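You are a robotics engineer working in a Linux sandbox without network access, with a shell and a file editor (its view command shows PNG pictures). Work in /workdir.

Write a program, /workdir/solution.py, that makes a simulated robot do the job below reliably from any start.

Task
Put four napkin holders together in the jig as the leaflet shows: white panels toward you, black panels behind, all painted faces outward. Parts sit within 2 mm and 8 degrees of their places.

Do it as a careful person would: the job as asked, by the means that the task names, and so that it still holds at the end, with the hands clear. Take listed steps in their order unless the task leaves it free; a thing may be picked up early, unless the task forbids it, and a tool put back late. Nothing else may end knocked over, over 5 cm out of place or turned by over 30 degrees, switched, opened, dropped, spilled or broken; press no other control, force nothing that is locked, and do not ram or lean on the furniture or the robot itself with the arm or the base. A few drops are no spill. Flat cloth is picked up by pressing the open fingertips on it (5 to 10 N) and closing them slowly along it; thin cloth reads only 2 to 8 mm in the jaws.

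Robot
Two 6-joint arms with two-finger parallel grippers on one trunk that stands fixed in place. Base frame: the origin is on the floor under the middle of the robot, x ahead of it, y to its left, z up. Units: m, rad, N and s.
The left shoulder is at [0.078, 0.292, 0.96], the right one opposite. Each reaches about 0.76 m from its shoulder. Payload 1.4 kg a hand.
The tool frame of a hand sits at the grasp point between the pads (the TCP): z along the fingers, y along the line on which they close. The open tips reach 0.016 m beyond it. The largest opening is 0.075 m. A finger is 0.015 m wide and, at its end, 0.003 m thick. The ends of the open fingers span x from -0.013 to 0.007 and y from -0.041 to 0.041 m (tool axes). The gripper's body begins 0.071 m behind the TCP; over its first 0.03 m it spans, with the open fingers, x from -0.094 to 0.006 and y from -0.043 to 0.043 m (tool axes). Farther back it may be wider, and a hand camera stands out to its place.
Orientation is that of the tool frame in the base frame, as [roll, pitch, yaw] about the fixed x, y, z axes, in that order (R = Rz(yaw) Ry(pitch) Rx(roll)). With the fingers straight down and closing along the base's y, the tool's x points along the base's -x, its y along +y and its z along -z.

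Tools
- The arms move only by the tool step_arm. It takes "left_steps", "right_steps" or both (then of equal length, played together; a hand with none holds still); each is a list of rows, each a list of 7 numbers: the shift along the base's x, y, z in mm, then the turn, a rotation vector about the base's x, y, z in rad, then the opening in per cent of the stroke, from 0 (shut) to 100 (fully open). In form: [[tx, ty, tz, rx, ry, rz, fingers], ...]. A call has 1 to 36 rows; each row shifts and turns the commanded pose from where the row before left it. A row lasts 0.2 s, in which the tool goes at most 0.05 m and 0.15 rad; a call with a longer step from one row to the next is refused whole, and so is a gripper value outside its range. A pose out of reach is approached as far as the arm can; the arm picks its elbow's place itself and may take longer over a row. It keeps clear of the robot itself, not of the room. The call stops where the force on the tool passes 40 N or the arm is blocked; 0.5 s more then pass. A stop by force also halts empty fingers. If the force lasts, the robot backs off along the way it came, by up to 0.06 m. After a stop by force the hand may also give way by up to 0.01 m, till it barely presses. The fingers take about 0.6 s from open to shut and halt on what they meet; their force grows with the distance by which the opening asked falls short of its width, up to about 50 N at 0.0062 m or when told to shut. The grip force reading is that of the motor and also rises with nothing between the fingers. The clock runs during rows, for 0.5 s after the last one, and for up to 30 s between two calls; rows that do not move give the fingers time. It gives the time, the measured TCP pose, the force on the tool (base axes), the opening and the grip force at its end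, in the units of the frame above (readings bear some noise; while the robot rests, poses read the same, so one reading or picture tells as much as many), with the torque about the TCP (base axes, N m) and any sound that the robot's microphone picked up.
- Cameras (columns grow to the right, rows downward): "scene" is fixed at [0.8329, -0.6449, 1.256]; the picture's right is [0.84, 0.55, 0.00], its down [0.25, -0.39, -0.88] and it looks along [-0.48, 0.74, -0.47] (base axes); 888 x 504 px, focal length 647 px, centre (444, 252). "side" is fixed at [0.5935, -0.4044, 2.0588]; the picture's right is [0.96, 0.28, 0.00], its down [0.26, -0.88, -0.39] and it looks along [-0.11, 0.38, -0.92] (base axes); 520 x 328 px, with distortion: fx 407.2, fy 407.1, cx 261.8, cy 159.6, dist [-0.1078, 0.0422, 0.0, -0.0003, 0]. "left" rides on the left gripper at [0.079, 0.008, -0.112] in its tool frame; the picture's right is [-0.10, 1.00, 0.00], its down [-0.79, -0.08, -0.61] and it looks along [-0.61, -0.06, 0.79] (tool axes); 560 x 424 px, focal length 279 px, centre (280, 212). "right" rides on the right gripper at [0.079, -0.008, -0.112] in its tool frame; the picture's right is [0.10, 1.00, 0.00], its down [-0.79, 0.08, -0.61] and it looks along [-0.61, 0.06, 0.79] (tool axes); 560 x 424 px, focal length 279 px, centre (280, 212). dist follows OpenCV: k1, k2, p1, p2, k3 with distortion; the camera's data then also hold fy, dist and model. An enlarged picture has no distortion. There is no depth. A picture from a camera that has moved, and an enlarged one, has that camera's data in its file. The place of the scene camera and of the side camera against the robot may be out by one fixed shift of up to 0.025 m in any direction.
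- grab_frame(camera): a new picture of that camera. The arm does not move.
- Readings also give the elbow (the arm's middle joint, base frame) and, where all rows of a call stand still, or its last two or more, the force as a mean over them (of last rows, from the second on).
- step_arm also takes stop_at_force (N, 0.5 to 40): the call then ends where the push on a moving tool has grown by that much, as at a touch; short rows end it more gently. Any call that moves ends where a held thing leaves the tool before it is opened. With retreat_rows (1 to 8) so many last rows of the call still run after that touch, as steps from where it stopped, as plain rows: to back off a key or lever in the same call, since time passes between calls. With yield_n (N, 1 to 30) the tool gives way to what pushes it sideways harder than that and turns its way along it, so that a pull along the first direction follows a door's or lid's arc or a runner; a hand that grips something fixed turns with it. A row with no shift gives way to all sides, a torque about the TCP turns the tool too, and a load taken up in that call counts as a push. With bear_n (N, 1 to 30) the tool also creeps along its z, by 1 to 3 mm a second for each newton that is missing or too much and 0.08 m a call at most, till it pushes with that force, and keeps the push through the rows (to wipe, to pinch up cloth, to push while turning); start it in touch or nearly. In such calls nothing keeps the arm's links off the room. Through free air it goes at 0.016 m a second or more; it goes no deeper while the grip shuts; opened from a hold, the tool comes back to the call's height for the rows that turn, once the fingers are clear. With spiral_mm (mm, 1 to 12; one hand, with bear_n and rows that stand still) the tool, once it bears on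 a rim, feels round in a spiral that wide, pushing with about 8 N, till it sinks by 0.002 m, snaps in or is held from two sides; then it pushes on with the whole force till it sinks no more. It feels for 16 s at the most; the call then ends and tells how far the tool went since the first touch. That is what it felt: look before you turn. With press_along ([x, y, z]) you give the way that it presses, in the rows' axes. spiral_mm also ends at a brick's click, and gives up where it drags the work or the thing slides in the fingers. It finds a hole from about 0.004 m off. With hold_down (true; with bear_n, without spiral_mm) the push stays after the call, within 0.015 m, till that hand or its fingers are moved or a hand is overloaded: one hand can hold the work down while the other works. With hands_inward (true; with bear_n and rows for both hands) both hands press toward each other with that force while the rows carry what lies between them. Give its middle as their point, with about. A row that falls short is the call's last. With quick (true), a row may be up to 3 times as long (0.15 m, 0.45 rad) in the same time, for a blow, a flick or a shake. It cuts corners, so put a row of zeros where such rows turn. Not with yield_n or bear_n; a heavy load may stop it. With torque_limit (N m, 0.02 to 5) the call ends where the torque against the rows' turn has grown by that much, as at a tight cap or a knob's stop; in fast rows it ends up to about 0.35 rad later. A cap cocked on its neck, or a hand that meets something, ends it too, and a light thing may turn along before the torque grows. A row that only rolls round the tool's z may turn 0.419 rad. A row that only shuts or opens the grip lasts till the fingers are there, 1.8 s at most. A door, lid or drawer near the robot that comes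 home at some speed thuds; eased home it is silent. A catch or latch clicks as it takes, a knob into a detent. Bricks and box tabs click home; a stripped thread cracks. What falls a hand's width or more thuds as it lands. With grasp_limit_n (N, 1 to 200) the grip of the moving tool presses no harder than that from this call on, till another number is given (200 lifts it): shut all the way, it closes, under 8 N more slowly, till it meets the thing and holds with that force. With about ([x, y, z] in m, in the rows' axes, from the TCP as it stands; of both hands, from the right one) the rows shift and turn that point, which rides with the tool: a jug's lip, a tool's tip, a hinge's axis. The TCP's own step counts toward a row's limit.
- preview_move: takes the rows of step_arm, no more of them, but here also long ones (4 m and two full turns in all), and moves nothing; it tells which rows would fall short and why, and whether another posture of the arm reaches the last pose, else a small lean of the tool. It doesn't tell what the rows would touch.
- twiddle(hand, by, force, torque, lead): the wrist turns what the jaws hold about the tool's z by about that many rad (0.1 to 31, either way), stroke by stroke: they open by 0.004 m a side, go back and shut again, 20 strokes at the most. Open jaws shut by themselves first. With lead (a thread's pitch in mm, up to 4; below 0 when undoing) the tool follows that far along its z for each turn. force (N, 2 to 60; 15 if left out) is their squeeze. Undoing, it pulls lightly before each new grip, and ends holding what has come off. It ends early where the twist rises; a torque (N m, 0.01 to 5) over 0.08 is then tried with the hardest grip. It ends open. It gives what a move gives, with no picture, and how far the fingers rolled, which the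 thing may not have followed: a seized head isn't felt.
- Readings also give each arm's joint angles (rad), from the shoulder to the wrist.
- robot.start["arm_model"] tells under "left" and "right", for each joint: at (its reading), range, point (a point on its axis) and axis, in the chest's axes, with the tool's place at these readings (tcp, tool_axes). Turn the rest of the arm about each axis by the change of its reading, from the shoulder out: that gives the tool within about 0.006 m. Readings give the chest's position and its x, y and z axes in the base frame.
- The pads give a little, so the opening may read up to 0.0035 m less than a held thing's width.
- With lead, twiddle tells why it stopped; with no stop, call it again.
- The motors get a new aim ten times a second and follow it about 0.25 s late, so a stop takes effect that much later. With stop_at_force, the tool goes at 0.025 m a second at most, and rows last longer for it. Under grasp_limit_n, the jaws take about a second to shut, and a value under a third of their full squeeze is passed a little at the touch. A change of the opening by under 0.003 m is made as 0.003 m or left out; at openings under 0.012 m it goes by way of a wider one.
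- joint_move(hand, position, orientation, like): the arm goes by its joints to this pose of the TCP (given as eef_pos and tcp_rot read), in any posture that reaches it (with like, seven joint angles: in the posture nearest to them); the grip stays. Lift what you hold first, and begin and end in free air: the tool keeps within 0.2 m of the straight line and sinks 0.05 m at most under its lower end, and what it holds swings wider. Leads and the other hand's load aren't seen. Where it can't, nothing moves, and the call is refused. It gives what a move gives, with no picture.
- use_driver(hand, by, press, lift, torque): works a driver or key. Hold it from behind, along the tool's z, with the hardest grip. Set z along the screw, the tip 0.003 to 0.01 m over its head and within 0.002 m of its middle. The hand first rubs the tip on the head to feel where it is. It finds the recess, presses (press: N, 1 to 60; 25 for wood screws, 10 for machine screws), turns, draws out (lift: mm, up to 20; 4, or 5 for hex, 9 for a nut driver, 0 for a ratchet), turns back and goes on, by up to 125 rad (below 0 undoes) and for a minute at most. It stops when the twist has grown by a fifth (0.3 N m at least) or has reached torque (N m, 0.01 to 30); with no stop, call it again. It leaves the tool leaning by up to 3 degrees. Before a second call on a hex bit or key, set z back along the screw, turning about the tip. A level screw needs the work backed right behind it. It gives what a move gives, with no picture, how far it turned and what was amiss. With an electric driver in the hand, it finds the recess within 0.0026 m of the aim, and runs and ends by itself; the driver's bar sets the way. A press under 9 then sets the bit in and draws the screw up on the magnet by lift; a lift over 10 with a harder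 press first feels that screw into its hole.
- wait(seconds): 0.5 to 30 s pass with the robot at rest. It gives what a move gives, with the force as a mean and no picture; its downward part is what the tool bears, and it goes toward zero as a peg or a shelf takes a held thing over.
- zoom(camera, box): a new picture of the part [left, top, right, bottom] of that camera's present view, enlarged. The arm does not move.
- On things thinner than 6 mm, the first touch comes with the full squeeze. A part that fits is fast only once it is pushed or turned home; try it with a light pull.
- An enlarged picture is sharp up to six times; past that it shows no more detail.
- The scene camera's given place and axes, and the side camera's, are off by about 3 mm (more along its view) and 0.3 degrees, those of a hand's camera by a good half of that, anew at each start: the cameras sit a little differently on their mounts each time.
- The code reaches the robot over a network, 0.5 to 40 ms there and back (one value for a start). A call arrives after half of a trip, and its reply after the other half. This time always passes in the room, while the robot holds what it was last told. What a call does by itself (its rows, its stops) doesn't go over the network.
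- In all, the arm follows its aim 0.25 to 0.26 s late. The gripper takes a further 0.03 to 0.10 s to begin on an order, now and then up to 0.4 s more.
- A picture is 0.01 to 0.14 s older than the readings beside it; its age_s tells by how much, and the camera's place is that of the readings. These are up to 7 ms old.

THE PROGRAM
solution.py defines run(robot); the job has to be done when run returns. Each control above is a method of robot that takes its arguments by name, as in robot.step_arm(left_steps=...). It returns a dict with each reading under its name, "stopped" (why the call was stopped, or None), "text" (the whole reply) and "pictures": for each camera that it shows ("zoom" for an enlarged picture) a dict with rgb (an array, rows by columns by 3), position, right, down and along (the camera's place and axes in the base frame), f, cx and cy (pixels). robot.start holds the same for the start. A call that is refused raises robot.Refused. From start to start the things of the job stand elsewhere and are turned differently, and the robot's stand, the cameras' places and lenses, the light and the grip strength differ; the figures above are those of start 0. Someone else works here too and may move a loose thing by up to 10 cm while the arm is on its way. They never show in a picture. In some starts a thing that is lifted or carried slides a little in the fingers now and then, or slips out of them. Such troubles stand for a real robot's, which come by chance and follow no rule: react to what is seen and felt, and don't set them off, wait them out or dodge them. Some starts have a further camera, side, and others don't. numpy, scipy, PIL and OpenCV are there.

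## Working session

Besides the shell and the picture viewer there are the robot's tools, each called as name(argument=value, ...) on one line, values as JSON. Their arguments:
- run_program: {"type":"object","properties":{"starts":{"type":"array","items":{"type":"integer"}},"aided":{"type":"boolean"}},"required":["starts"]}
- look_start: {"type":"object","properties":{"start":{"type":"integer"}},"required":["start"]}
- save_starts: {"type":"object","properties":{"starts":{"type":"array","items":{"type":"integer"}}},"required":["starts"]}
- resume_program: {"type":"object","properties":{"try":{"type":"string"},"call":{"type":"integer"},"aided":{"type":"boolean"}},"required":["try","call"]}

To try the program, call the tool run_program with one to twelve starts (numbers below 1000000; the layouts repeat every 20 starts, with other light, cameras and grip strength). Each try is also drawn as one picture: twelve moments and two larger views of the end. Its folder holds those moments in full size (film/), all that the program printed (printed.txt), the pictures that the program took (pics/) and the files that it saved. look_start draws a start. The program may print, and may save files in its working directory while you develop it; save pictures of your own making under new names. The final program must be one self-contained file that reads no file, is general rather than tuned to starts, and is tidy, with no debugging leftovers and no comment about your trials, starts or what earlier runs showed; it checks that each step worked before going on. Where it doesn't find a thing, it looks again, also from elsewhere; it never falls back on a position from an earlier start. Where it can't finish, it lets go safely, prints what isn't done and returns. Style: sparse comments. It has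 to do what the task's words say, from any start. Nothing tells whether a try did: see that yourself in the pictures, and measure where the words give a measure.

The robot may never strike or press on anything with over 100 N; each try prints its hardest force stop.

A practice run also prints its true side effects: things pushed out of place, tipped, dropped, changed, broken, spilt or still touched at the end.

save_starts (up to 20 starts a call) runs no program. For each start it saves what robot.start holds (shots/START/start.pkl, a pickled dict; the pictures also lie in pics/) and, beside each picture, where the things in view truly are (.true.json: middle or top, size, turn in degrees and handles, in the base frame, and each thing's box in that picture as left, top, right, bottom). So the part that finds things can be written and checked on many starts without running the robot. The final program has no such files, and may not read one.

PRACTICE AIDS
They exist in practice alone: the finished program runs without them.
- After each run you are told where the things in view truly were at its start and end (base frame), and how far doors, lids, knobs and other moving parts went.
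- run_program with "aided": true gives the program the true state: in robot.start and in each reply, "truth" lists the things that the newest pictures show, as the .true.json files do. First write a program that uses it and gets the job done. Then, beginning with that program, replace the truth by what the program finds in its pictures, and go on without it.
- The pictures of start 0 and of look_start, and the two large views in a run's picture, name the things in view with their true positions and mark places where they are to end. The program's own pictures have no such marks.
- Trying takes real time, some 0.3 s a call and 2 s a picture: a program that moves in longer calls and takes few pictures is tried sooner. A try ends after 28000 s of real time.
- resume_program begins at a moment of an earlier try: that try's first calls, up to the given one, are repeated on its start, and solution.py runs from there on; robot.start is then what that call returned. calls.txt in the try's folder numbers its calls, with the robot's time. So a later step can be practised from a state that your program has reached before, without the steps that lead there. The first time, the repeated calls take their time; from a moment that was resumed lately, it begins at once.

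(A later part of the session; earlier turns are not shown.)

```bash
cd /workdir && cat parts/d_arm.py; cat dev/lg.sh; cat dev/main_b.py
```

```text
# ---------------------------------------------------------------- the arms

SHOULDER, UPPER, FORE, LINK, FLANGE = 0.02, 0.264, 0.25224, 0.074, shift(0.044, 0, 0.1662)
# The elbow stays bent: stretched out, the arm reads its joints' friction as large forces.
LOWEST = np.array([-2.0, -1.45, 0.43, -1.22, -1.45, -1.99])
HIGHEST = np.array([2.0, 1.98, 2.72, 1.72, 1.45, 1.99])
LEVERS = np.array([0.5, 0.5, 0.4, 0.25, 0.2, 0.12])
STROKE = 0.075
TRANSIT = 12 * MM
PALM_SKIN = np.vstack([skin(solid, 30 * MM) for solid in PALM])
LINK_SKINS = [skin(solid, 60 * MM) for solid in LINKS]
FINGER_SKIN = np.vstack([skin(solid, step * MM) for solid, step in zip(finger_solids(0), (9, 16, 30))])


def forward(q):
    """Frames of upper arm, forearm, wrist and tool, from the arm's root."""
    swing, lift, elbow, pitch, yaw, roll = np.moveaxis(q, -1, 0)
    upper = rot("z", swing) @ shift(SHOULDER) @ rot("y", lift)
    fore = upper @ shift(z=UPPER) @ rot("y", elbow)
    wrist = fore @ shift(z=FORE) @ rot("y", pitch) @ shift(z=LINK)
    return upper, fore, wrist, wrist @ rot("x", yaw) @ rot("z", roll) @ FLANGE


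def inverse(T):
    """Joint angles for tool poses; out of reach the elbow comes out negative."""
    x, y, z = np.moveaxis((T @ inv(FLANGE))[..., :3, 3], -1, 0)
    swing = np.arctan2(y, x)
    M = rot("z", -swing) @ T
    tip = np.arctan2(M[..., 0, 2], M[..., 2, 2]) % (2 * math.pi)
    out, up = np.hypot(x, y) - SHOULDER - LINK * np.sin(tip), z - LINK * np.cos(tip)
    cosine = (out ** 2 + up ** 2 - UPPER ** 2 - FORE ** 2) / (2 * UPPER * FORE)
    elbow = np.arccos(np.clip(cosine, -1, 1)) + np.minimum(1 - cosine, 0)
    lift = np.arctan2(out, up) - np.arctan2(FORE * np.sin(elbow), UPPER + FORE * np.cos(elbow))
    yaw, roll = -np.arcsin(np.clip(M[..., 1, 2], -1, 1)), np.arctan2(M[..., 1, 0], M[..., 1, 1])
    return np.stack([swing, lift, elbow, tip - lift - elbow, yaw, roll], -1)


def leeway(q, stretch=False):
    """How far joint angles are from their nearest limit. For far things the elbow may stretch a little more."""
    return np.minimum(q - LOWEST + [0, 0, 0.14 * stretch, 0, 0, 0], HIGHEST - q).min(-1)


def hand_skin(opening):
    """Points on a hand, and the room that each needs: least at the fingertips."""
    finger = FINGER_SKIN + [0, opening / 2, 0]
    points = np.vstack([finger, finger * [1, -1, 1], PALM_SKIN])
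    return points, np.clip(0.09 * (15 * MM - points[:, 2]), 0, 8 * MM)


def damped(step):
    """A correction with its small parts cut down, since each move scatters by about as much."""
    return step * (1 - 0.45 * np.exp(-(step / np.repeat([2.5 * MM, 0.6 * DEG], 3)) ** 2))


class Rig:
    """Kalman filter for where the station stands and how each arm differs from its readings.

    Each arm has joint offsets, sag under its own weight, play that changes as it moves, and a tool offset.
    """
    PLAY = np.array([0.2, 0.15, 0.2, 0.25, 0.3, 0.3]) * DEG
    BACKLASH = np.array([0.15, 0.03, 0.03, 0.05, 0.3, 0.15]) * DEG

    def __init__(self, station, rough):
        arm = np.r_[[2.2 * DEG] * 6, [0.8 * DEG] * 3, self.PLAY, [1 * MM] * 3, [0.2 * DEG] * 3]
        self.station, self.state = station, np.zeros(48)
        place, turn = (25 * MM, 3 * DEG) if rough else (13 * MM, 0.5 * DEG)
        self.cov = np.diag(np.r_[place, place, 2 * MM, 0.05 * DEG, 0.05 * DEG, turn, arm, arm] ** 2)

    def floor(self, state=None):
        """The robot's base frame, seen from the station."""
        return inv(nudged(self.station, (self.state if state is None else state)[:6]))

    @staticmethod
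    def slant(q, own):
        lift, fore, tip = (np.sin(q[..., 1:k].sum(-1)) for k in (2, 3, 4))
        loads = np.stack([0.6 * lift + 0.4 * fore, fore, tip], -1)
        return own[:6] + own[9:15] + (loads * own[6:9]) @ np.eye(6)[1:4]

    def frames(self, arm, q, state=None):
        own = (self.state if state is None else state)[arm.block]
        root = self.floor(state) @ arm.root
        *links, tool = (root @ T for T in forward(q + self.slant(q, own)))
        return *links, tool @ pose(own[15:18], own[18:])

    def joints(self, arm, tool):
        own = self.state[arm.block]
        q = inverse(inv(self.floor() @ arm.root) @ tool @ inv(pose(own[15:18], own[18:])))
        return q - self.slant(q - self.slant(q, own), own)

    def moved(self, arm, change):
        play = np.arange(9, 15) + arm.block.start
        keep = np.ones(len(self.state))
        keep[play] = np.exp(-abs(change) / 0.4 - norm(change) / 2)
        self.state *= keep
        self.cov *= np.outer(keep, keep)
        self.cov[play, play] += (1 - keep[play] ** 2) * self.PLAY ** 2 + np.minimum(abs(change), self.BACKLASH) ** 2

    def sensitivity(self, arm):
        """How the hand camera's pose depends on the state."""
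        def camera(state):
            return self.frames(arm, arm.q, state)[-1] @ arm.mount

        H, plain = np.zeros((6, len(self.state))), camera(0 * self.state)
        for k in np.r_[:6, arm.block]:
            H[:, k] = gap(plain, camera(1e-5 * np.eye(len(self.state))[k])) / 1e-5
        return H

    def loosened(self, arm, angle):
        play, cov = np.arange(9, 15) + arm.block.start, self.cov.copy()
        cov[play, play] += angle ** 2
        return cov

    def absorb(self, arm, cov, H, camera, information):
        gain = cov @ H.T @ inv(np.eye(6) + information @ H @ cov @ H.T) @ information
        before = self.state
        for _ in range(4):
            self.state = before + gain @ (gap(arm.tool @ arm.mount, camera) + H @ (self.state - before))
        cov = cov - gain @ H @ cov
        self.cov = (cov + cov.T) / 2


class Arm:
    def __init__(self, cell, side):
        self.cell, self.robot, self.side = cell, cell.robot, side
        sign = 1 if side == "left" else -1
        self.block = slice(6, 27) if side == "left" else slice(27, 48)
        self.root = cell.chest @ shift(0.06, 0.3 * sign)
        self.rest = np.array([0.35 * sign, -0.2, 1.5, 1.6, 0, 0])
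        self.read(self.robot.start)
        self.lens = View(self.robot.start["pictures"][side])
        self.mount = inv(self.reading) @ self.lens.stated
        self.asked, self.calibrated = STROKE, False
        self.load = self.grasp = self.width = None
        self.barred = []

    def read(self, reply):
        turn = Rotation.from_euler("xyz", reply[self.side + "_tcp_rot"]).as_rotvec()
        self.reading = pose(reply[self.side + "_eef_pos"], turn)
        self.q = inverse(inv(self.root) @ self.reading)
        self.opening = reply[self.side + "_opening"]

    @property
    def tool(self):
        return self.cell.rig.frames(self, self.q)[-1]

    @property
    def cargo(self):
        return None if self.load is None else carry(inv(self.grasp), self.load.skin)

    def joints(self, tool):
        return self.cell.rig.joints(self, tool)

    def bodies(self, q=None):
        *links, tool = self.cell.rig.frames(self, self.q if q is None else q)
        return [Body(finger_solids(round(self.opening, 3)) + PALM, tool)] + [Body([s], T) for s, T in zip(LINKS, links)]

    def room(self, q, bodies, opening=None, cargo=None):
        """Clearance of the arm at each of these joint angles. Cargo is points that ride with the tool."""
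        *links, tool = self.cell.rig.frames(self, q)
        points, margins = hand_skin(self.opening if opening is None else opening)
        if cargo is not None:
            points, margins = np.vstack([points, cargo]), np.r_[margins, np.zeros(len(cargo))]
        limbs = np.hstack([carry(T, points) for T, points in zip(links[1:], LINK_SKINS[1:])])
        room = clearance(np.hstack([carry(tool, points), limbs]), np.r_[margins, [8 * MM] * limbs.shape[1]], bodies)
        for solid, T in zip(LINKS[:2], links):
            local = carry(inv(T) @ tool, points[points[:, 2] > -0.146][::2])
            room = np.minimum(room, 2 * TRANSIT + 4 * (local @ solid.normals.T - solid.offsets).max(2).min(1))
        for posture in self.barred:
            room = np.minimum(room, abs(q - posture) @ LEVERS - 0.04)
        return room

    # -- moving

    def step(self, rows, **options):
        rows = [[*map(float, row[:3] / MM), *map(float, row[3:]), 100 * (self.asked / STROKE)] for row in np.array(rows)]
        for k in range(0, len(rows), 36):
            reply = self.robot.step_arm(**{self.side + "_steps": rows[k:k + 36]}, **options)
            self.cell.note(reply)
            if reply["stopped"]:
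                return reply["stopped"]
        return None

    def grip(self, opening):
        before, self.asked = self.asked, min(opening, STROKE)
        if self.asked != before:
            self.step(np.zeros((3, 6)))

    def follow(self, tools, pace, **options):
        """Shift and turn the commanded pose as from each of these tool poses to the next."""
        q, rows = self.joints(np.array(tools)), []
        # At the end of its reach the arm keeps a bend, and gets time to settle.
        q += np.maximum(0.25 - q[:, 2:3], 0) * [0, -0.49, 1, -0.51, 0, 0]
        readings = self.root @ forward(q)[-1]
        for change in map(gap, readings, readings[1:]):
            count = 1 + int(max(norm(change[:3]) / pace, norm(change[3:]) / min(12 * pace, 0.08)))
            rows += [change / count] * count
        return self.step(rows + [np.zeros(6)] * (3 if q[-1, 2] < 0.55 else 0), **options)

    def move(self, goal, pace=15 * MM, **options):
        return self.follow([self.tool, goal], pace, **options)

    def balk(self, q):
        """The arm does not get on towards these joint angles: back off, and shun that way for now."""
        ahead = (q - self.q) / (abs(q - self.q) @ LEVERS)
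        self.barred.append(self.q + 0.04 * ahead)
        self.sweep(self.q - 0.02 * ahead)
        raise Setback(f"the {self.side} arm is held back")

    def steer(self, goal, look, near, tries=4, **options):
        """Move and look in turns till the tool is near its goal."""
        for _ in range(tries):
            start = self.tool
            aim = nudged(start, damped(gap(start, goal())))
            stopped = self.move(aim, **options)
            if not stopped and amiss(self.tool, aim) > max(12 * MM, 0.6 * amiss(start, aim)):
                self.balk(self.joints(aim))
            if look:
                look()
            if stopped or amiss(self.tool, goal()) < near:
                break

    def sweep(self, q):
        """Go straight in joint space, easing in and out."""
        change = q - self.q
        count = 2 + int(max(abs(change) @ LEVERS / 0.04, abs(change).sum() / 0.1))
        shares = np.linspace(0, 1, count + 1)
        shares -= 0.4 * np.sin(2 * math.pi * shares) / (2 * math.pi)
        readings = self.root @ forward(self.q + shares[:, None] * change)[-1]
        return self.step(list(map(gap, readings, readings[1:])))

    def route(self, goal):
        """Joint angles to pass on a free way to the goal, or None."""
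        cargo, bodies = self.cargo, self.cell.obstacles(self)
        ends = self.room(np.array([self.q, goal]), bodies, cargo=cargo)

        def free(a, b):
            line = np.linspace(a, b, 2 + int(abs(b - a) @ LEVERS / 0.015))
            need = np.full(len(line), TRANSIT)
            for q, room in zip((self.q, goal), ends):
                need = np.minimum(need, room - 1 * MM + 0.1 * abs(line - q) @ LEVERS)
            return np.all(self.room(line, bodies, cargo=cargo) >= need)

        if free(self.q, goal):
            return [goal]
        for scatter in (0.12, 0.3, 0.6):
            mix = np.clip(random.uniform(-0.3, 1.3, (200, 1)), 0, 1)
            vias = self.q + mix * (goal - self.q) + scatter * (random.normal(size=(200, 6)) - [0, 1, 0, 0, 0, 0])
            vias = vias[leeway(vias) > 0]
            nodes = np.vstack([self.q, goal, vias[self.room(vias, bodies, cargo=cargo) > 1.5 * TRANSIT][:50]])
            lengths = norm((nodes[:, None] - nodes) * LEVERS, axis=2) + 0.05
            lengths[0, 1] = lengths[1, 0] = np.inf
            sound = set()
            for _ in range(120):
                before = dijkstra(lengths, indices=1, return_predecessors=True)[1]
                if before[0] < 0:
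                    break
                way = [0]
                while way[-1] != 1:
                    way.append(before[way[-1]])
                for a, b in zip(way, way[1:]):
                    if (a, b) not in sound and not free(nodes[a], nodes[b]):
                        lengths[a, b] = lengths[b, a] = np.inf
                        break
                    sound.add((a, b))
                else:
                    return nodes[way[1:]]
        return None

    def travel(self, goal, way=None):
        way = self.route(goal) if way is None else way
        if way is None:
            raise Setback(f"no free way for the {self.side} arm")
        for q in way:
            stopped = self.sweep(q)
            if stopped:
                raise Setback(f"the {self.side} arm was stopped on its way: {stopped}")
            if amiss(self.tool, self.cell.rig.frames(self, q)[-1]) > 0.045:
                self.balk(q)
        if abs(goal - self.q) @ LEVERS > 8 * MM:
            self.sweep(goal)

    def park(self):
        if abs(self.rest - self.q) @ LEVERS > 0.04:
            way = self.route(self.rest)
            if way is None:
                self.other.travel(self.other.rest)
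            self.travel(self.rest, way)

    # -- looking

    def place_view(self, view):
        tool = self.tool
        view.T = tool @ self.mount
        view.covers = [Body(finger_solids(round(self.opening, 3)) + PALM[:1], tool, rides=True),
                       self.cell.trunk(), *self.other.bodies()]
        return view

    def shoot(self, box=None):
        return self.place_view(self.cell.shoot(self.side, box))

    def frame(self, points, least=100):
        self.lens.T = self.tool @ self.mount
        return self.lens.box(points, least)

    def calibrate(self):
        """Find the fingertips in the hand's own picture, and from them how the camera is mounted."""
        view = self.shoot([170, 120, 390, 280])
        view.covers = []
        tips = Body(fingertip_solids(self.opening), self.tool)
        result = fit_body([view], tips, self.cell.scene(), spread(2.2, 0.05))
        if result.share > 0.7 and result.count > 40:
            self.mount, self.calibrated = inv(tips.T) @ view.T, True
            self.cell.rig.cov = self.cell.rig.loosened(self, 0.5 * DEG)

    def locate(self, box=None):
        """Take a picture and correct the arm's place by the station's edges in it."""
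        cell, rig, view = self.cell, self.cell.rig, self.shoot(box)
        H = rig.sensitivity(self)
        for doubt in (0.03 * DEG, 0.7 * DEG, 1.5 * DEG):
            cov = rig.loosened(self, doubt)
            self.place_view(view).covers += [Body(arm.load.solids, arm.load.T, arm is self) for arm in cell.arms if arm.load]
            result = fit_camera(view, [cell.station], cell.scene(), H @ cov @ H.T + spread(0.3, 0.06))
            unsure = np.trace((H @ cov @ H.T)[:3, :3]) > (12 * MM) ** 2
            view.placed = result.share > 0.55 and result.count > (170 if unsure else 40)
            if view.placed:
                rig.absorb(self, cov, H, view.T, result.information)
                cell.sync()
            if view.placed or result.total < 80:
                break
        return self.place_view(view)

    def viewpoints(self, target, span=(0.18, 0.3), facing=(0, 0, 1), bodies=()):
        """Joint angles from which the camera has a clear sight of the target points, best first."""
        count, middle, facing = 6000, np.mean(target, axis=0), facing / norm(facing)
        away = facing + random.normal(size=(count, 3)) * random.uniform(0.1, 0.8, (count, 1))
        away /= norm(away, axis=1)[:, None]
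        distance = span[0] + (span[1] - span[0]) * random.exponential(0.6, count)
        eye = middle + away * distance[:, None]
        camera = shift(*eye.T) @ rot("z", np.arctan2(away[:, 1], away[:, 0])) @ rot("y", np.arccos(away[:, 2]) - math.pi)
        camera = camera @ rot("z", random.uniform(-math.pi, math.pi, count)) @ rot("x", -0.38)
        q = self.joints(camera @ inv(self.mount))
        cost = (2 * (1 - away @ facing) + 6 * np.maximum(distance - span[1], 0) + distance
                + 0.4 * abs(q - self.q) @ LEVERS + 0.1 * abs(q[:, 4]))
        order = [k for k in np.argsort(cost) if leeway(q[k]) > 0.05]
        obstacles = self.cell.obstacles(self) + list(bodies)
        for batch in np.array_split(order, len(order) // 100 + 1) if order else []:
            for k, room in zip(batch, self.room(q[batch], obstacles, cargo=self.cargo)):
                sight = np.linspace(eye[k], target, 40)[:-2].reshape(1, -1, 3)
                if room > 1.6 * TRANSIT and away[k] @ facing > 0.3 and clearance(sight, 0, obstacles, 1 * MM)[0] > 0:
                    yield q[k]

    def face(self, target, **wishes):
        """Go where the target points are in sight, and look."""
        draws = itertools.chain.from_iterable(self.viewpoints(target, **wishes) for _ in range(6))
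        for q in itertools.islice(draws, 5):
            way = self.route(q)
            if way is not None:
                self.travel(q, way)
                return self.locate()
        raise Setback(f"the {self.side} hand has no view of it")
#!/bin/bash
# dev/lg.sh run pattern [from_call to_call] [width]
sed -e 's/  */ /g' -e 's/\[ /[/g' -e 's/ \]/]/g' -e 's/np.float64//g' $1/log.txt | awk -v a=${3:-0} -v b=${4:-99999} '{c=substr($2,2)+0; if(c>=a&&c<=b)print}' | grep -E "$2" | cut -c1-${5:-160}
def run(robot):
    DUMP["fits"]=DUMPALL; ROBOT[0]=robot
    t=time.process_time()
    job=restore(STATE) if STATE else Job(robot); cell=job.cell
    try:
        if not STATE: cell.survey()
        job.steps=job.steps[:1]; Job.inspect=lambda s:True
        job.work()
        print("DONE")
    except Setback as e: print("GAVE UP",e)
    except Exception: traceback.print_exc()
    if cell.rig: job.leave()
    print("cpu %.0f"%(time.process_time()-t), "setbacks:", SETBACKS)
DUMPALL=True
```

```bash
cd /workdir && dev/lg.sh runs/050_start222 "CHOOSE|PICK|GRIP|HOLD|STROKE|SETBACK|CAND|fit base|FINAL|SEARCH|LAY" 0 130 170 | cut -c1-170 | tail -80
```

```text
 333.8 c77 fit base ['l77'] 1.00 57 moved [-0.56 -0.24 0.13 -0.05 -0.29 0.31] at [-106.14 58.6 21.72 -0.31 -0.15 109.45] o182
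 333.8 c77 fit base ['l77'] 1.00 23 moved [-0.02 0.2 -0.17 0.7 -0.16 -0.1] at [424.65 -71.55 18.81 17.03 5.7 138.5] o183
 333.8 c77 fit base ['l77'] 1.00 95 moved [-0.08 -0.81 0.89 -0.2 -0.07 -0.09] at [-294.93 130.03 6.42 0.01 -0.3 -158.24] o184
 333.8 c77 fit base ['l77'] 1.00 25 moved [-1.44 1.61 0.63 -0.16 -1.03 0.41] at [279.02 -153.46 5.63 -1.02 -0.62 100.4] o185
 333.8 c77 fit base ['l77'] 1.00 36 moved [0.11 -0.22 0.14 -0.1 0.22 -0.] at [279.13 -153.68 5.77 -0.9 -0.38 100.4] o186
 333.8 c77 fit base ['l77'] 1.00 57 moved [-0.05 -0.03 0. 0. -0.01 0.09] at [-106. 58.64 21.47 -0. -0.01 109.53] o187
 333.8 c77 fit base ['l77'] 1.00 23 moved [-0.01 0.14 -0. 0. -0. -0.04] at [423.4 -71.32 19.31 17.03 5.69 138.46] o188
 333.8 c77 fit base ['l77'] 1.00 95 moved [-0.12 -0.08 0.01 0. -0. -0.02] at [-294.96 130.43 5.42 0. 0. -158.26] o189
 333.8 c77 SETBACK a base part is not to be found
 351.1 c81 fit base ['l81'] 1.00 57 moved [0.31 0.28 0.42 -0.59 -0.3 -0.39] at [-105.7 58.92 21.89 -0.68 0.35 109.14] o192
 351.1 c81 fit base ['l81'] 0.00 0 moved [0. 0. 0. 0. 0. 0.] at [423.4 -71.32 19.31 17.03 5.69 138.46] o193
 351.1 c81 fit base ['l81'] 0.00 0 moved [0. 0. 0. 0. 0. 0.] at [423.4 -71.32 19.31 17.03 5.69 138.46] o194
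 351.1 c81 fit base ['l81'] 1.00 59 moved [0.29 0.64 1.12 -0.37 0.87 0.03] at [-294.67 131.07 6.54 -1.3 -0.27 -158.23] o195
 351.1 c81 fit base ['l81'] 1.00 57 moved [-0.12 0.4 0.01 -0.02 -0. -0.04] at [-105.76 59.01 21.4 -0.02 0.01 109.11] o196
 351.1 c81 fit base ['l81'] 0.00 0 moved [0. 0. 0. 0. 0. 0.] at [423.4 -71.32 19.31 17.03 5.69 138.46] o197
 357.4 c84 fit base ['l84'] 0.00 0 moved [0. 0. 0. 0. 0. 0.] at [-105.76 59.01 21.4 -0.02 0.01 109.11] o199
 357.4 c84 fit base ['l84'] 0.00 0 moved [0. 0. 0. 0. 0. 0.] at [-105.76 59.01 21.4 -0.02 0.01 109.11] o200
 357.4 c84 fit base ['l84'] 0.00 0 moved [0. 0. 0. 0. 0. 0.] at [423.4 -71.32 19.31 17.03 5.69 138.46] o201
 357.4 c84 fit base ['l84'] 0.00 0 moved [0. 0. 0. 0. 0. 0.] at [423.4 -71.32 19.31 17.03 5.69 138.46] o202
 357.4 c84 fit base ['l84'] 0.00 0 moved [0. 0. 0. 0. 0. 0.] at [-294.67 131.07 6.54 -1.3 -0.27 -158.23] o203
 357.4 c84 fit base ['l84'] 0.00 0 moved [0. 0. 0. 0. 0. 0.] at [-294.67 131.07 6.54 -1.3 -0.27 -158.23] o204
 366.1 c86 fit base ['l86'] 1.00 90 moved [0.32 -0.1 1.19 -0.5 1.75 0.02] at [-105.44 58.92 22.59 1.3 1.68 109.12] o206
 366.1 c86 fit base ['l86'] 0.00 0 moved [0. 0. 0. 0. 0. 0.] at [423.4 -71.32 19.31 17.03 5.69 138.46] o207
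 366.1 c86 fit base ['l86'] 0.00 0 moved [0. 0. 0. 0. 0. 0.] at [423.4 -71.32 19.31 17.03 5.69 138.46] o208
 366.1 c86 fit base ['l86'] 0.00 0 moved [0. 0. 0. 0. 0. 0.] at [-294.67 131.07 6.54 -1.3 -0.27 -158.23] o209
 366.1 c86 fit base ['l86'] 0.00 0 moved [0. 0. 0. 0. 0. 0.] at [-294.67 131.07 6.54 -1.3 -0.27 -158.23] o210
 366.1 c86 fit base ['l86'] 0.99 88 moved [0.04 0.09 0. -0. 0. 0.11] at [-105.54 58.82 22.1 1.3 1.68 109.23] o211
 376.2 c88 fit base ['l88'] 1.00 50 moved [0. 0.28 -0.02 -1.04 -0.66 -0.06] at [-105.54 59.1 22.08 -0.02 2.23 109.15] o213
 376.2 c88 fit base ['l88'] 0.00 0 moved [0. 0. 0. 0. 0. 0.] at [423.4 -71.32 19.31 17.03 5.69 138.46] o214
 376.2 c88 fit base ['l88'] 0.00 0 moved [0. 0. 0. 0. 0. 0.] at [423.4 -71.32 19.31 17.03 5.69 138.46] o215
 376.2 c88 fit base ['l88'] 1.00 39 moved [0.11 -0.2 0.13 -0.34 1.12 -0.02] at [-294.56 130.86 6.67 -2.93 -0.44 -158.23] o216
 393.7 c91 fit base ['l91'] 0.00 0 moved [0. 0. 0. 0. 0. 0.] at [-105.54 59.1 22.08 -0.02 2.23 109.15] o218
 393.7 c91 fit base ['l91'] 0.00 0 moved [0. 0. 0. 0. 0. 0.] at [-105.54 59.1 22.08 -0.02 2.23 109.15] o219
 393.7 c91 fit base ['l91'] 0.00 0 moved [0. 0. 0. 0. 0. 0.] at [423.4 -71.32 19.31 17.03 5.69 138.46] o220
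 393.7 c91 fit base ['l91'] 0.00 0 moved [0. 0. 0. 0. 0. 0.] at [423.4 -71.32 19.31 17.03 5.69 138.46] o221
 393.7 c91 fit base ['l91'] 0.00 0 moved [0. 0. 0. 0. 0. 0.] at [-294.56 130.86 6.67 -2.93 -0.44 -158.23] o222
 393.7 c91 fit base ['l91'] 0.00 0 moved [0. 0. 0. 0. 0. 0.] at [-294.56 130.86 6.67 -2.93 -0.44 -158.23] o223
 409.2 c94 fit base ['l94'] 0.00 0 moved [0. 0. 0. 0. 0. 0.] at [-105.54 59.1 22.08 -0.02 2.23 109.15] o225
 409.2 c94 fit base ['l94'] 0.00 0 moved [0. 0. 0. 0. 0. 0.] at [-105.54 59.1 22.08 -0.02 2.23 109.15] o226
 409.2 c94 fit base ['l94'] 0.00 0 moved [0. 0. 0. 0. 0. 0.] at [423.4 -71.32 19.31 17.03 5.69 138.46] o227
 409.2 c94 fit base ['l94'] 0.00 0 moved [0. 0. 0. 0. 0. 0.] at [423.4 -71.32 19.31 17.03 5.69 138.46] o228
 409.2 c94 fit base ['l94'] 1.00 28 moved [-0.08 -1.1 -1.39 0.23 -1.66 0.41] at [-294.64 129.76 5.28 -0.57 -0.57 -157.85] o229
 409.2 c94 fit base ['l88', 'l91', 'l94'] 0.23 11 moved [1.87 -4.91 -4.3 2.13 0.14 -4.6] at [-250.56 -70.3 70.02 -31.9 18.55 123.87] o230 o231 o232
 409.2 c94 fit base ['l88', 'l91', 'l94'] 0.24 11 moved [-0.84 -0.35 0.09 0.61 -0.93 -1.96] at [-251.4 -70.64 70.12 -32.01 17.8 121.69] o233 o234 o235
 409.2 c94 CAND [-251.4 -70.64 70.12 -32.01 17.8 121.69] 0.24 11 -0.5
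 430.6 c97 fit base ['r97'] 0.00 0 moved [0. 0. 0. 0. 0. 0.] at [-105.54 59.1 22.08 -0.02 2.23 109.15] o237
 430.6 c97 fit base ['r97'] 0.00 0 moved [0. 0. 0. 0. 0. 0.] at [-105.54 59.1 22.08 -0.02 2.23 109.15] o238
 430.6 c97 fit base ['r97'] 0.00 0 moved [0. 0. 0. 0. 0. 0.] at [423.4 -71.32 19.31 17.03 5.69 138.46] o239
 430.6 c97 fit base ['r97'] 0.00 0 moved [0. 0. 0. 0. 0. 0.] at [423.4 -71.32 19.31 17.03 5.69 138.46] o240
 430.6 c97 fit base ['r97'] 0.00 0 moved [0. 0. 0. 0. 0. 0.] at [-294.64 129.76 5.28 -0.57 -0.57 -157.85] o241
 430.6 c97 fit base ['r97'] 0.00 0 moved [0. 0. 0. 0. 0. 0.] at [-294.64 129.76 5.28 -0.57 -0.57 -157.85] o242
 430.6 c97 fit base ['r97'] 1.00 36 moved [-0.31 -0.38 1.74 0.26 -0.74 0.33] at [277.23 -154.81 6.74 -0.45 -0.76 100.33] o243
 430.6 c97 fit base ['r97'] 1.00 36 moved [0.09 -0.01 0.06 0.1 0.18 0.08] at [277.32 -154.83 6.8 -0.22 -0.72 100.41] o244
 448.7 c100 fit base ['r100'] 0.00 0 moved [0. 0. 0. 0. 0. 0.] at [-105.54 59.1 22.08 -0.02 2.23 109.15] o246
 448.7 c100 fit base ['r100'] 0.00 0 moved [0. 0. 0. 0. 0. 0.] at [-105.54 59.1 22.08 -0.02 2.23 109.15] o247
 448.7 c100 fit base ['r100'] 1.00 103 moved [1.49 -1.51 0.93 -0.01 0.23 -0.39] at [424.89 -72.83 20.24 17.29 5.74 138.04] o248
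 448.7 c100 fit base ['r100'] 0.00 0 moved [0. 0. 0. 0. 0. 0.] at [-294.64 129.76 5.28 -0.57 -0.57 -157.85] o249
 448.7 c100 fit base ['r100'] 0.00 0 moved [0. 0. 0. 0. 0. 0.] at [-294.64 129.76 5.28 -0.57 -0.57 -157.85] o250
 448.7 c100 fit base ['r100'] 1.00 94 moved [0.85 -0.98 2. 0.89 0.48 0.07] at [280.05 -154.65 7. 1.07 -0.42 100.07] o251
 448.7 c100 fit base ['r100'] 1.00 94 moved [-0.04 -0.1 0.3 -0.05 -0.48 -0.01] at [280.01 -154.75 7.29 0.62 -0.73 100.07] o252
 448.7 c100 fit base ['r100'] 1.00 103 moved [0.1 -0.24 0.02 0.02 -0.01 -0.07] at [425.21 -72.29 18.76 17.29 5.7 137.98] o253
 448.7 c100 fit base ['l94', 'r97', 'r100'] 1.00 117 moved [1.73 1.17 -3.78 4.22 0.76 1.27] at [279.46 -154.86 5.44 1.08 0.71 -79.99] o254 o255 o256
 448.7 c100 fit base ['l94', 'r97', 'r100'] 1.00 118 moved [-0.1 -0.03 0.05 -0.03 0.1 -0.01] at [279.36 -154.89 5.49 0.98 0.77 -80.01] o257 o258 o259
 448.7 c100 CAND [279.36 -154.89 5.49 0.98 0.77 -80.01] 1.00 118 -0.7
 448.7 c100 CHOOSE base [-105.54 59.1 22.08 -0.02 2.23 109.15] [(-179.2), (47.6), (-58.0), (-59.2)] ('left', array([-5.34, 0. , 12.49, 0. , 160.5 , 0.]), array([0.8]))
 448.7 c100 PICK left base 
 477.2 c107 fit base ['l107z'] 1.00 332 moved [-0.25 -0.49 -0.5 1.37 -1.08 0.02] at [-105.79 58.61 21.57 -0.12 0.19 109.18] o261
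 477.2 c107 fit base ['l107z'] 1.00 332 moved [-0.01 0.08 0.03 -0.06 -0.02 -0.01] at [-105.8 58.7 21.61 -0.06 0.04 109.17] o262
 479.2 c109 fit base ['l109z'] 0.99 344 moved [0.23 0.1 -0.25 -0.12 -0.26 -0.02] at [-105.57 58.8 21.36 -0.39 -0.02 109.16] o263
 480.8 c111 fit base ['l111z'] 0.96 350 moved [-0.44 0.15 -0.22 -0.05 0.21 0.1] at [-106.01 58.94 21.14 -0.22 0.18 109.26] o264
 480.8 c111 GRIP err [0.54 0.64 -0.11 0.11 -0.2 0.16]
 484.7 c115 fit base ['l115z'] 0.94 273 moved [-0.03 -0.43 0.7 0.14 -0.18 -0.21] at [-104.16 59.55 67.14 -0.29 -0.17 109.07] o265
 484.7 c115 HOLD left [-4.63 -0.23 11.73 -0.24 160.18 0.35] [0.13 0.57 0.13 0.32]
 491.3 c118 fit base ['l118z'] 0.97 223 moved [-0.14 0.04 0.03 0.1 0.02 0.04] at [-65.09 45.97 61.85 0.1 0.33 0.32] o268
 493.1 c120 fit base ['l120z'] 0.96 217 moved [-0.1 -0.01 0.23 0.01 -0.04 -0.01] at [-64.05 46.64 33.68 0.26 0.16 -0.01] o270
 494.6 c122 fit base ['l122z'] 0.87 194 moved [-0.12 -0.03 0. -0.09 0.14 -0.01] at [-62.56 47.31 27.54 6.03 -3.34 -0.14] o272
 496.0 c124 fit base ['l124z'] 0.88 196 moved [0.2 -0.02 -0.18 -0.06 -0.08 -0.03] at [-62.11 47.77 29.87 7.16 -3.54 -0.55] o274
 497.5 c126 fit base ['l126z'] 0.89 196 moved [0.03 0.02 0.16 0.04 -0.05 0.] at [-60.96 47.69 27.08 7.36 -3.77 -0.44] o276
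 498.7 c128 fit base ['l128z'] 0.91 197 moved [-0.14 -0.01 0.04 0.1 -0. 0.] at [-60.82 47.5 24.67 7.15 -3.49 -0.06] o278
 504.1 c130 fit base ['l130z'] 0.99 189 moved [0.01 0.04 0. -0.11 0.01 0.] at [-63.82 45.84 18.07 0.15 0.04 0.24] o280
```

```bash
cd /workdir && cat dev/debug.py; cat runs/050_start222/printed.txt | head -30
```

```text
# ---- dev only
import pickle, time, sys, traceback
np.set_printoptions(precision=2, suppress=True, linewidth=170)
U = np.repeat([1000, 1 / DEG], 3)
LOG = open("log.txt", "w"); CLOCK = [0, 0]; NPIC = [0]; DUMP = dict(fits=False)
SETBACKS = []
def log(*a):
    if a[0] == "SETBACK": SETBACKS.append("c%d %s" % (CLOCK[1], str(a[1])[:60]))
    print("%6.1f c%d" % tuple(CLOCK), *a, file=LOG, flush=True)
def six(T): return gap(np.eye(4), T) * U
def draw(view, targets, scene):
    im = np.clip(view.rgb[..., ::-1], 0, 255).astype(np.uint8).copy()
    e = Edges(view, targets, scene, 3, 7)
    if len(e.points):
        for p, a, b in zip(e.pixels, *e.peaks()):
            cv2.circle(im, tuple(np.rint(p * 16).astype(int)), 16, (255, 255, 0) if b > .3 and abs(a) < 1 else (0, 0, 255), -1, cv2.LINE_AA, 4)
    if view.covers:
        g = np.stack(np.meshgrid(np.arange(0, view.size[0], 4.), np.arange(0, view.size[1], 4.)), -1)
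        for c in cv2.findContours((view.cast(g, view.covers)[2] >= 0).astype(np.uint8), cv2.RETR_LIST, cv2.CHAIN_APPROX_SIMPLE)[0]:
            cv2.polylines(im, [(c * 4).astype(np.int32)], True, (255, 0, 255), 1)
    return im
def dump(view, targets, scene, tag=""):
    NPIC[0] += 1; cv2.imwrite("o%03d.jpg" % NPIC[0], draw(view, targets, scene)); return "o%03d" % NPIC[0]
_fit_camera, _fit_body, _note, _shoot = fit_camera, fit_body, Cell.note, Cell.shoot
def fit_camera(view, targets, scene, prior):
    views = [view]; T = view.T; r = _fit_camera(view, targets, scene, prior)
    log("  cam", views[0].name, "%.2f %d" % (r.share, r.count), gap(T, views[0].T) * U, dump(views[0], targets, scene) if DUMP["fits"] or r.share < .5 else ""); return r
def fit_body(views, body, scene, prior):
    T = body.T; r = _fit_body(views, body, scene, prior); sc = scene if body in scene else scene + [body]
    if hasattr(body, "kind"):
        with open("f%04d.pkl" % (NPIC[0] + 1), "wb") as f: _P(f).dump((views, [v.covers for v in views], body, T, scene, prior, r.share, r.count))
    log("  fit", getattr(body, "kind", "-"), [v.name for v in views], "%.2f %d" % (r.share, r.count), "moved", gap(T, body.T) * U, "at", six(body.T), *([dump(v, [body], sc) for v in views] if DUMP["fits"] else [])); return r
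def note(self, reply):
    CLOCK[0] = reply["time_s"]; CLOCK[1] += 1; self.reply = reply
    if reply["stopped"]: log("  STOP", reply["stopped"][:150])
    _note(self, reply)
def shoot(self, camera, box=None):
    CLOCK[1] += 1; v = _shoot(self, camera, box); v.name = camera[0] + str(CLOCK[1]) + ("z" if box is not None else ""); return v
Cell.note, Cell.shoot, View.name = note, shoot, "start"
_step = Arm.step
def step(self, rows, **o):
    T = self.tool if self.cell.rig else np.eye(4); rows = np.array(rows); r = _step(self, rows, **o); R = self.cell.rig.floor()[:3, :3] if self.cell.rig else np.eye(3); p = self.cell.reply
    log(" ", self.side[0], len(rows), "cmd", (np.kron(np.eye(2), R) @ rows.sum(0) * U).round(1), "got", (gap(T, self.tool if self.cell.rig else T) * U).round(1), "F", (R @ p[self.side + "_ft_force"]).round(), "open %.1f" % (self.opening * 1e3), "e%.2f/%.2f" % (self.q[2], p[self.side + "_joint angles"][3]), o or ""); return r
Arm.step = step
def _step2(self, rows, **o):
    r = step(self, rows, **o)
    if "bear_n" in o: log("  TEXT", self.cell.reply["text"].split("time_s")[0][:330].replace("\n", " "), "...", self.cell.reply["text"][-200:].replace("\n", " "))
    return r
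Arm.step = _step2
class _P(pickle.Pickler):
    def persistent_id(self, o):
        if (isinstance(o, type) or o is _noview) and globals().get(o.__name__) is o and o.__module__ == View.__module__: return o.__name__
        return "robot" if o is ROBOT[0] else None
    def reducer_override(self, o):
        if isinstance(o, View): return (_noview, ({k: v for k, v in o.__dict__.items() if k not in ("rgb", "covers")},))
        return NotImplemented
def _noview(d):
    v = View.__new__(View); v.__dict__.update(d); v.covers = []; v.rgb = np.zeros((v.size[1], v.size[0], 3), np.float32); return v
class _U(pickle.Unpickler):
    def persistent_load(self, k): return ROBOT[0] if k == "robot" else globals()[k]
ROBOT = [None]
def checkpoint(job):
    reply = job.cell.__dict__.pop("reply", None)
    with open("k%04d.pkl" % CLOCK[1], "wb") as f: _P(f).dump((job, list(CLOCK)))
    job.cell.reply = reply; log("CHECKPOINT")
def restore(text):
    import base64, io, zlib
    job, CLOCK[:] = _U(io.BytesIO(zlib.decompress(base64.b64decode(text)))).load(); job.cell.__dict__.setdefault("hints", 0 * job.cell.unseen)
    job.walls = [p for p in job.places if p.pocket]; job.__dict__.setdefault("doubt", False); job.plan.__dict__.setdefault("tried", []); job.cell.station.solids = station_solids()
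    for p in job.places: p.__dict__.setdefault("alarms", 0)
    return job
def _wrap(cls, name):
    f = getattr(cls, name)
    def g(self, *a, **k):
        checkpoint(self); log(name.upper(), *[getattr(x, "side", getattr(x, "kind", "")) for x in a]); return f(self, *a, **k)
    setattr(cls, name, g)
for _n in ("pick", "insert", "hand_over", "lay_down", "drag", "inspect", "right"):
    if hasattr(Job, _n): _wrap(Job, _n)
DONE
cpu 339 setbacks: ['c77 a base part is not to be found', 'c325 the right arm is held back']
```

```bash
cd /workdir && dev/lg.sh runs/050_start222 "cam|CAND|SETBACK|fit base" 0 77 150 | grep -v " 0.00 0 moved" | cut -c1-140 | awk '{ if ($3=="fit") { if ($0 ~ /at \[27[0-9]|at \[28[0-9]/) print } else print }' | head -80
```

```text
 0.0 c1 cam s1 0.84 253 [-1.24 1.37 -5.26 -0.08 -0.03 -0.] o003
 16.5 c5 cam r5 0.94 268 [25.05 25.57 -12.43 -5.86 2.82 0.18] o006
 16.5 c7 cam r7 0.93 269 [1.57 0.04 0.62 -0.25 0.07 -0.02] o008
 38.3 c13 cam l13 0.88 304 [-6.86 5.8 -11.62 -1.17 3.37 3.29] o013
 38.3 c15 cam l15 0.94 298 [-0.39 -2.15 2.89 0.16 -0.17 0.01] o020
 38.3 c16 cam s16 0.89 255 [-25.29 -25.56 -10.34 -0.12 0.11 -0.19] o029
 61.9 c22 cam r22 0.74 122 [-4.89 1.18 4.26 0.15 -0.02 0.09] o030
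 61.9 c22 fit base ['r22'] 1.00 71 moved [2.25 -1.42 3.04 0.31 -1.25 0.42] at [280.7 -153.15 8.04 -0.87 -1.19 100.41] o035
 61.9 c22 fit base ['r22'] 1.00 71 moved [0.12 0.04 0.25 -0.03 -0.13 0.02] at [280.82 -153.11 8.3 -1.01 -1.26 100.43] o036
 66.5 c25 cam r25 0.79 168 [0.97 0.14 -0.05 -0.19 0.11 -0.19] o040
 66.5 c25 fit base ['r25'] 0.92 98 moved [1.1 -1.78 0.61 -0.03 1.01 0.14] at [278.6 -154. 5.61 0.86 0.76 100.14] o045
 66.5 c25 fit base ['r25'] 0.92 98 moved [0.02 0.02 0.13 0.13 0.01 -0.02] at [278.62 -153.98 5.74 0.97 0.65 100.11] o046
 66.5 c25 fit base ['r22', 'r25'] 0.91 129 moved [-1.35 2.25 -2.41 2.76 -1.55 -1.01] at [277.89 -154.13 2.72 5.11 0.9 99.46] o047 o048
 66.5 c25 fit base ['r22', 'r25'] 0.91 115 moved [0.15 0.08 0.26 0.27 -0.09 0.03] at [278.04 -154.05 2.98 5.23 0.6 99.5] o049 o050
 66.5 c25 CAND [278.04 -154.05 2.98 5.23 0.6 99.5] 0.91 115 -6.3
 66.5 c25 fit base ['r22', 'r25'] 0.92 126 moved [1.27 1.21 -6.39 4.11 10.01 -4.33] at [278.36 -153.84 3.57 1.37 0.38 100.15] o051 o052
 66.5 c25 fit base ['r22', 'r25'] 0.94 133 moved [-0.27 -0.1 -0.65 0.45 0.96 -0.07] at [278.08 -153.94 2.92 2.54 0.69 100.07] o053 o054
 66.5 c25 CAND [278.08 -153.94 2.92 2.54 0.69 100.07] 0.94 133 -4.2
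 88.2 c30 cam l30 0.83 149 [-0.65 1.35 5.11 0. -1.11 -0.02] o055
 88.2 c30 CAND [-294.94 129.29 8.24 -0.06 -1.28 -158.13] 1.00 100 2.6
 88.2 c30 CAND [-293.21 123. 21.75 1.59 -9.22 -158.11] 0.88 92 13.7
 88.2 c30 CAND [-295.03 129.62 7.04 0.29 -0.26 -158.27] 1.00 100 1.7
 98.1 c32 cam l32 0.86 132 [-0.2 -0.18 0.58 -0.14 -0.23 0.11] o080
 98.1 c32 CAND [-285.69 69.66 38.83 82.97 9.26 -1.62] 0.12 15 -0.9
 98.1 c32 CAND [-296.15 55.06 45.51 -50.26 -21.52 164.57] 0.21 27 -0.7
 98.1 c32 CAND [-284.76 49.35 64.92 -30.76 -18.91 171.61] 0.27 36 -1.3
 98.1 c32 CAND [-282.64 76.06 43.47 -56.32 -0.29 11.61] 0.17 31 -0.7
 125.4 c36 cam r36 0.98 322 [-1.06 -0.88 1.16 -0.19 -0.07 0.16] o111
 149.3 c41 cam l41 0.89 377 [1.28 -0.78 0.74 0.58 0.43 -0.27] o118
 149.3 c41 fit base ['l41'] 0.92 34 moved [-0.89 0.56 0.18 -0.38 -1.31 0.13] at [281.22 -154.13 5.18 -1.42 -0.62 100.13] o122
 149.3 c41 fit base ['l41'] 0.93 37 moved [0.01 0.38 -0.08 0.16 -0.04 0.99] at [281.23 -153.75 5.1 -1.34 -0.8 101.11] o123
 180.2 c46 cam l46 0.98 106 [0.33 -1.09 3.05 -0.09 -0.03 0.15] o128
 190.7 c48 cam l48 0.98 184 [0.25 -1.43 1.52 0.11 0.14 -0.13] o134
 210.8 c52 cam l52 0.97 255 [-0.12 -2.06 0.97 0.58 -0.02 -0.03] o141
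 247.1 c59 cam r59 0.65 32 [4.34 -4.98 -3.87 -0.74 -1.08 0.09] o148
 279.3 c66 cam l66 0.99 293 [-0.34 -0.61 0.55 0.07 0.14 0.06] o155
 309.6 c72 cam r72 0.95 256 [1.08 -0.72 -0.81 -0.31 0.06 0.08] o162
 309.6 c72 CAND [199.1 35.54 77.79 53.91 62.46 -156.5] 0.19 21 -1.1
 309.6 c72 CAND [209.77 40.98 76.56 21.3 -19.68 -6.45] 0.19 21 -1.1
 333.8 c77 cam l77 0.83 293 [-0.42 -0.11 1.08 0.2 -0.02 0.13] o181
 333.8 c77 fit base ['l77'] 1.00 25 moved [-1.44 1.61 0.63 -0.16 -1.03 0.41] at [279.02 -153.46 5.63 -1.02 -0.62 100.4] o185
 333.8 c77 fit base ['l77'] 1.00 36 moved [0.11 -0.22 0.14 -0.1 0.22 -0.] at [279.13 -153.68 5.77 -0.9 -0.38 100.4] o186
 333.8 c77 SETBACK a base part is not to be found
```

```bash
cd /workdir && dev/lg.sh runs/050_start222 "CAND|SETBACK|fit base" 0 30 150 | cut -c1-150
```

```text
 38.3 c13 fit base ['l13'] 1.00 66 moved [-1.25 -0.06 1.7 0.22 0.25 -0.83] at [-104.99 58.56 22.7 0.39 -0.04 109.17] o014
 38.3 c13 fit base ['l13'] 1.00 66 moved [0.05 -0.13 -0.16 0.34 -0.9 -0.01] at [-104.94 58.43 22.54 -0.24 -0.98 109.16] o015
 38.3 c13 fit base ['l13'] 0.39 27 moved [-2.51 7.24 -3.74 2.19 0.14 -0.79] at [-93.83 26.84 24.26 1.6 -2.01 109.2] o016
 38.3 c13 fit base ['l13'] 0.32 20 moved [-0.06 0.02 -0.43 -0.25 -0.82 -0.05] at [-93.89 26.86 23.83 0.66 -2.32 109.17] o017
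 38.3 c13 fit base ['l13'] 1.00 66 moved [0.07 -0.12 0. 0. 0. 0.02] at [-105.02 58.58 21.54 0. -0. 109.18] o018
 38.3 c15 fit base ['l15'] 1.00 66 moved [-0.46 -0.36 -0.02 0.27 -0.09 0.01] at [-105.48 58.22 21.53 0.1 -0.33 109.2] o027
 38.3 c15 fit base ['l15'] 1.00 66 moved [0. 0. 0. 0. 0. 0.01] at [-105.48 58.22 21.53 0. -0. 109.21] o028
 61.9 c22 fit base ['r22'] 0.00 0 moved [0. 0. 0. 0. 0. 0.] at [-105.48 58.22 21.53 0. -0. 109.21] o031
 61.9 c22 fit base ['r22'] 0.00 0 moved [0. 0. 0. 0. 0. 0.] at [-105.48 58.22 21.53 0. -0. 109.21] o032
 61.9 c22 fit base ['r22'] 1.00 105 moved [1.45 -5.48 11.1 0.94 13.99 3.85] at [424.52 -72.08 19.1 17.17 5.79 138.] o033
 61.9 c22 fit base ['r22'] 1.00 105 moved [-0.09 0.13 -0.19 0.11 0.07 0.] at [424.43 -71.94 18.91 17.31 5.69 138.01] o034
 61.9 c22 fit base ['r22'] 1.00 71 moved [2.25 -1.42 3.04 0.31 -1.25 0.42] at [280.7 -153.15 8.04 -0.87 -1.19 100.41] o035
 61.9 c22 fit base ['r22'] 1.00 71 moved [0.12 0.04 0.25 -0.03 -0.13 0.02] at [280.82 -153.11 8.3 -1.01 -1.26 100.43] o036
 61.9 c22 fit base ['r22'] 0.32 17 moved [0.5 -3.79 3.18 2.27 -2.9 0.04] at [393.22 -40.4 12.18 -2.31 -4.09 134.99] o037
 61.9 c22 fit base ['r22'] 0.31 17 moved [-0.47 0.33 1.17 -0.33 -0.97 -1.02] at [392.75 -40.07 13.34 -3.63 -4.14 133.97] o038
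 61.9 c22 fit base ['r22'] 1.00 105 moved [0.1 -0.28 -0. 0. -0. -0.08] at [424.53 -72.22 18.91 17.31 5.67 137.93] o039
 66.5 c25 fit base ['r25'] 0.00 0 moved [0. 0. 0. 0. 0. 0.] at [-105.48 58.22 21.53 0. -0. 109.21] o041
 66.5 c25 fit base ['r25'] 0.00 0 moved [0. 0. 0. 0. 0. 0.] at [-105.48 58.22 21.53 0. -0. 109.21] o042
 66.5 c25 fit base ['r25'] 0.00 0 moved [0. 0. 0. 0. 0. 0.] at [424.53 -72.22 18.91 17.31 5.67 137.93] o043
 66.5 c25 fit base ['r25'] 0.00 0 moved [0. 0. 0. 0. 0. 0.] at [424.53 -72.22 18.91 17.31 5.67 137.93] o044
 66.5 c25 fit base ['r25'] 0.92 98 moved [1.1 -1.78 0.61 -0.03 1.01 0.14] at [278.6 -154. 5.61 0.86 0.76 100.14] o045
 66.5 c25 fit base ['r25'] 0.92 98 moved [0.02 0.02 0.13 0.13 0.01 -0.02] at [278.62 -153.98 5.74 0.97 0.65 100.11] o046
 66.5 c25 fit base ['r22', 'r25'] 0.91 129 moved [-1.35 2.25 -2.41 2.76 -1.55 -1.01] at [277.89 -154.13 2.72 5.11 0.9 99.46] o047 o048
 66.5 c25 fit base ['r22', 'r25'] 0.91 115 moved [0.15 0.08 0.26 0.27 -0.09 0.03] at [278.04 -154.05 2.98 5.23 0.6 99.5] o049 o050
 66.5 c25 CAND [278.04 -154.05 2.98 5.23 0.6 99.5] 0.91 115 -6.3
 66.5 c25 fit base ['r22', 'r25'] 0.92 126 moved [1.27 1.21 -6.39 4.11 10.01 -4.33] at [278.36 -153.84 3.57 1.37 0.38 100.15] o051 o052
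 66.5 c25 fit base ['r22', 'r25'] 0.94 133 moved [-0.27 -0.1 -0.65 0.45 0.96 -0.07] at [278.08 -153.94 2.92 2.54 0.69 100.07] o053 o054
 66.5 c25 CAND [278.08 -153.94 2.92 2.54 0.69 100.07] 0.94 133 -4.2
 88.2 c30 fit base ['l30'] 0.00 0 moved [0. 0. 0. 0. 0. 0.] at [-105.48 58.22 21.53 0. -0. 109.21] o056
 88.2 c30 fit base ['l30'] 0.00 0 moved [0. 0. 0. 0. 0. 0.] at [-105.48 58.22 21.53 0. -0. 109.21] o057
 88.2 c30 fit base ['l30'] 0.00 0 moved [0. 0. 0. 0. 0. 0.] at [424.53 -72.22 18.91 17.31 5.67 137.93] o058
 88.2 c30 fit base ['l30'] 0.00 0 moved [0. 0. 0. 0. 0. 0.] at [424.53 -72.22 18.91 17.31 5.67 137.93] o059
 88.2 c30 fit base ['l30'] 1.00 100 moved [-1.38 -1. 2.13 -0.11 -0.67 1.51] at [-294.92 129.83 7.13 -0.23 -0.65 21.51] o060
 88.2 c30 fit base ['l30'] 1.00 100 moved [-0.12 -0.15 0.23 -0.17 -0.02 0.03] at [-295.04 129.68 7.36 -0.4 -0.64 21.54] o061
 88.2 c30 fit base ['r22', 'r25', 'l30'] 1.00 100 moved [1.65 0.41 -3.2 2.53 -0.09 4.3] at [-294.78 129.27 8.41 -0.4 -1.47 -158.03] o062 o063 o064
 88.2 c30 fit base ['r22', 'r25', 'l30'] 1.00 100 moved [-0.16 0.02 -0.17 0.18 -0.21 -0.09] at [-294.94 129.29 8.24 -0.06 -1.28 -158.13] o065 o066 o06
 88.2 c30 CAND [-294.94 129.29 8.24 -0.06 -1.28 -158.13] 1.00 100 2.6
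 88.2 c30 fit base ['r22', 'r25', 'l30'] 0.92 93 moved [3.95 -0.85 -3.76 3.57 -3.69 0.77] at [-293.55 122.95 21.98 1.24 -9.68 -157.73] o068 o069 o070
 88.2 c30 fit base ['r22', 'r25', 'l30'] 0.88 92 moved [0.34 0.05 -0.23 0.39 -0.2 -0.34] at [-293.21 123. 21.75 1.59 -9.22 -158.11] o071 o072 o073
 88.2 c30 CAND [-293.21 123. 21.75 1.59 -9.22 -158.11] 0.88 92 13.7
 88.2 c30 fit base ['r22', 'r25', 'l30'] 1.00 100 moved [2.72 2.7 -6.1 -12.14 2.26 3.71] at [-294.9 129.63 7.5 0.58 -0.05 -158.46] o074 o075 o076
 88.2 c30 fit base ['r22', 'r25', 'l30'] 1.00 100 moved [-0.13 -0.01 -0.46 -0.19 0.17 0.19] at [-295.03 129.62 7.04 0.29 -0.26 -158.27] o077 o078 o079
 88.2 c30 CAND [-295.03 129.62 7.04 0.29 -0.26 -158.27] 1.00 100 1.7
```

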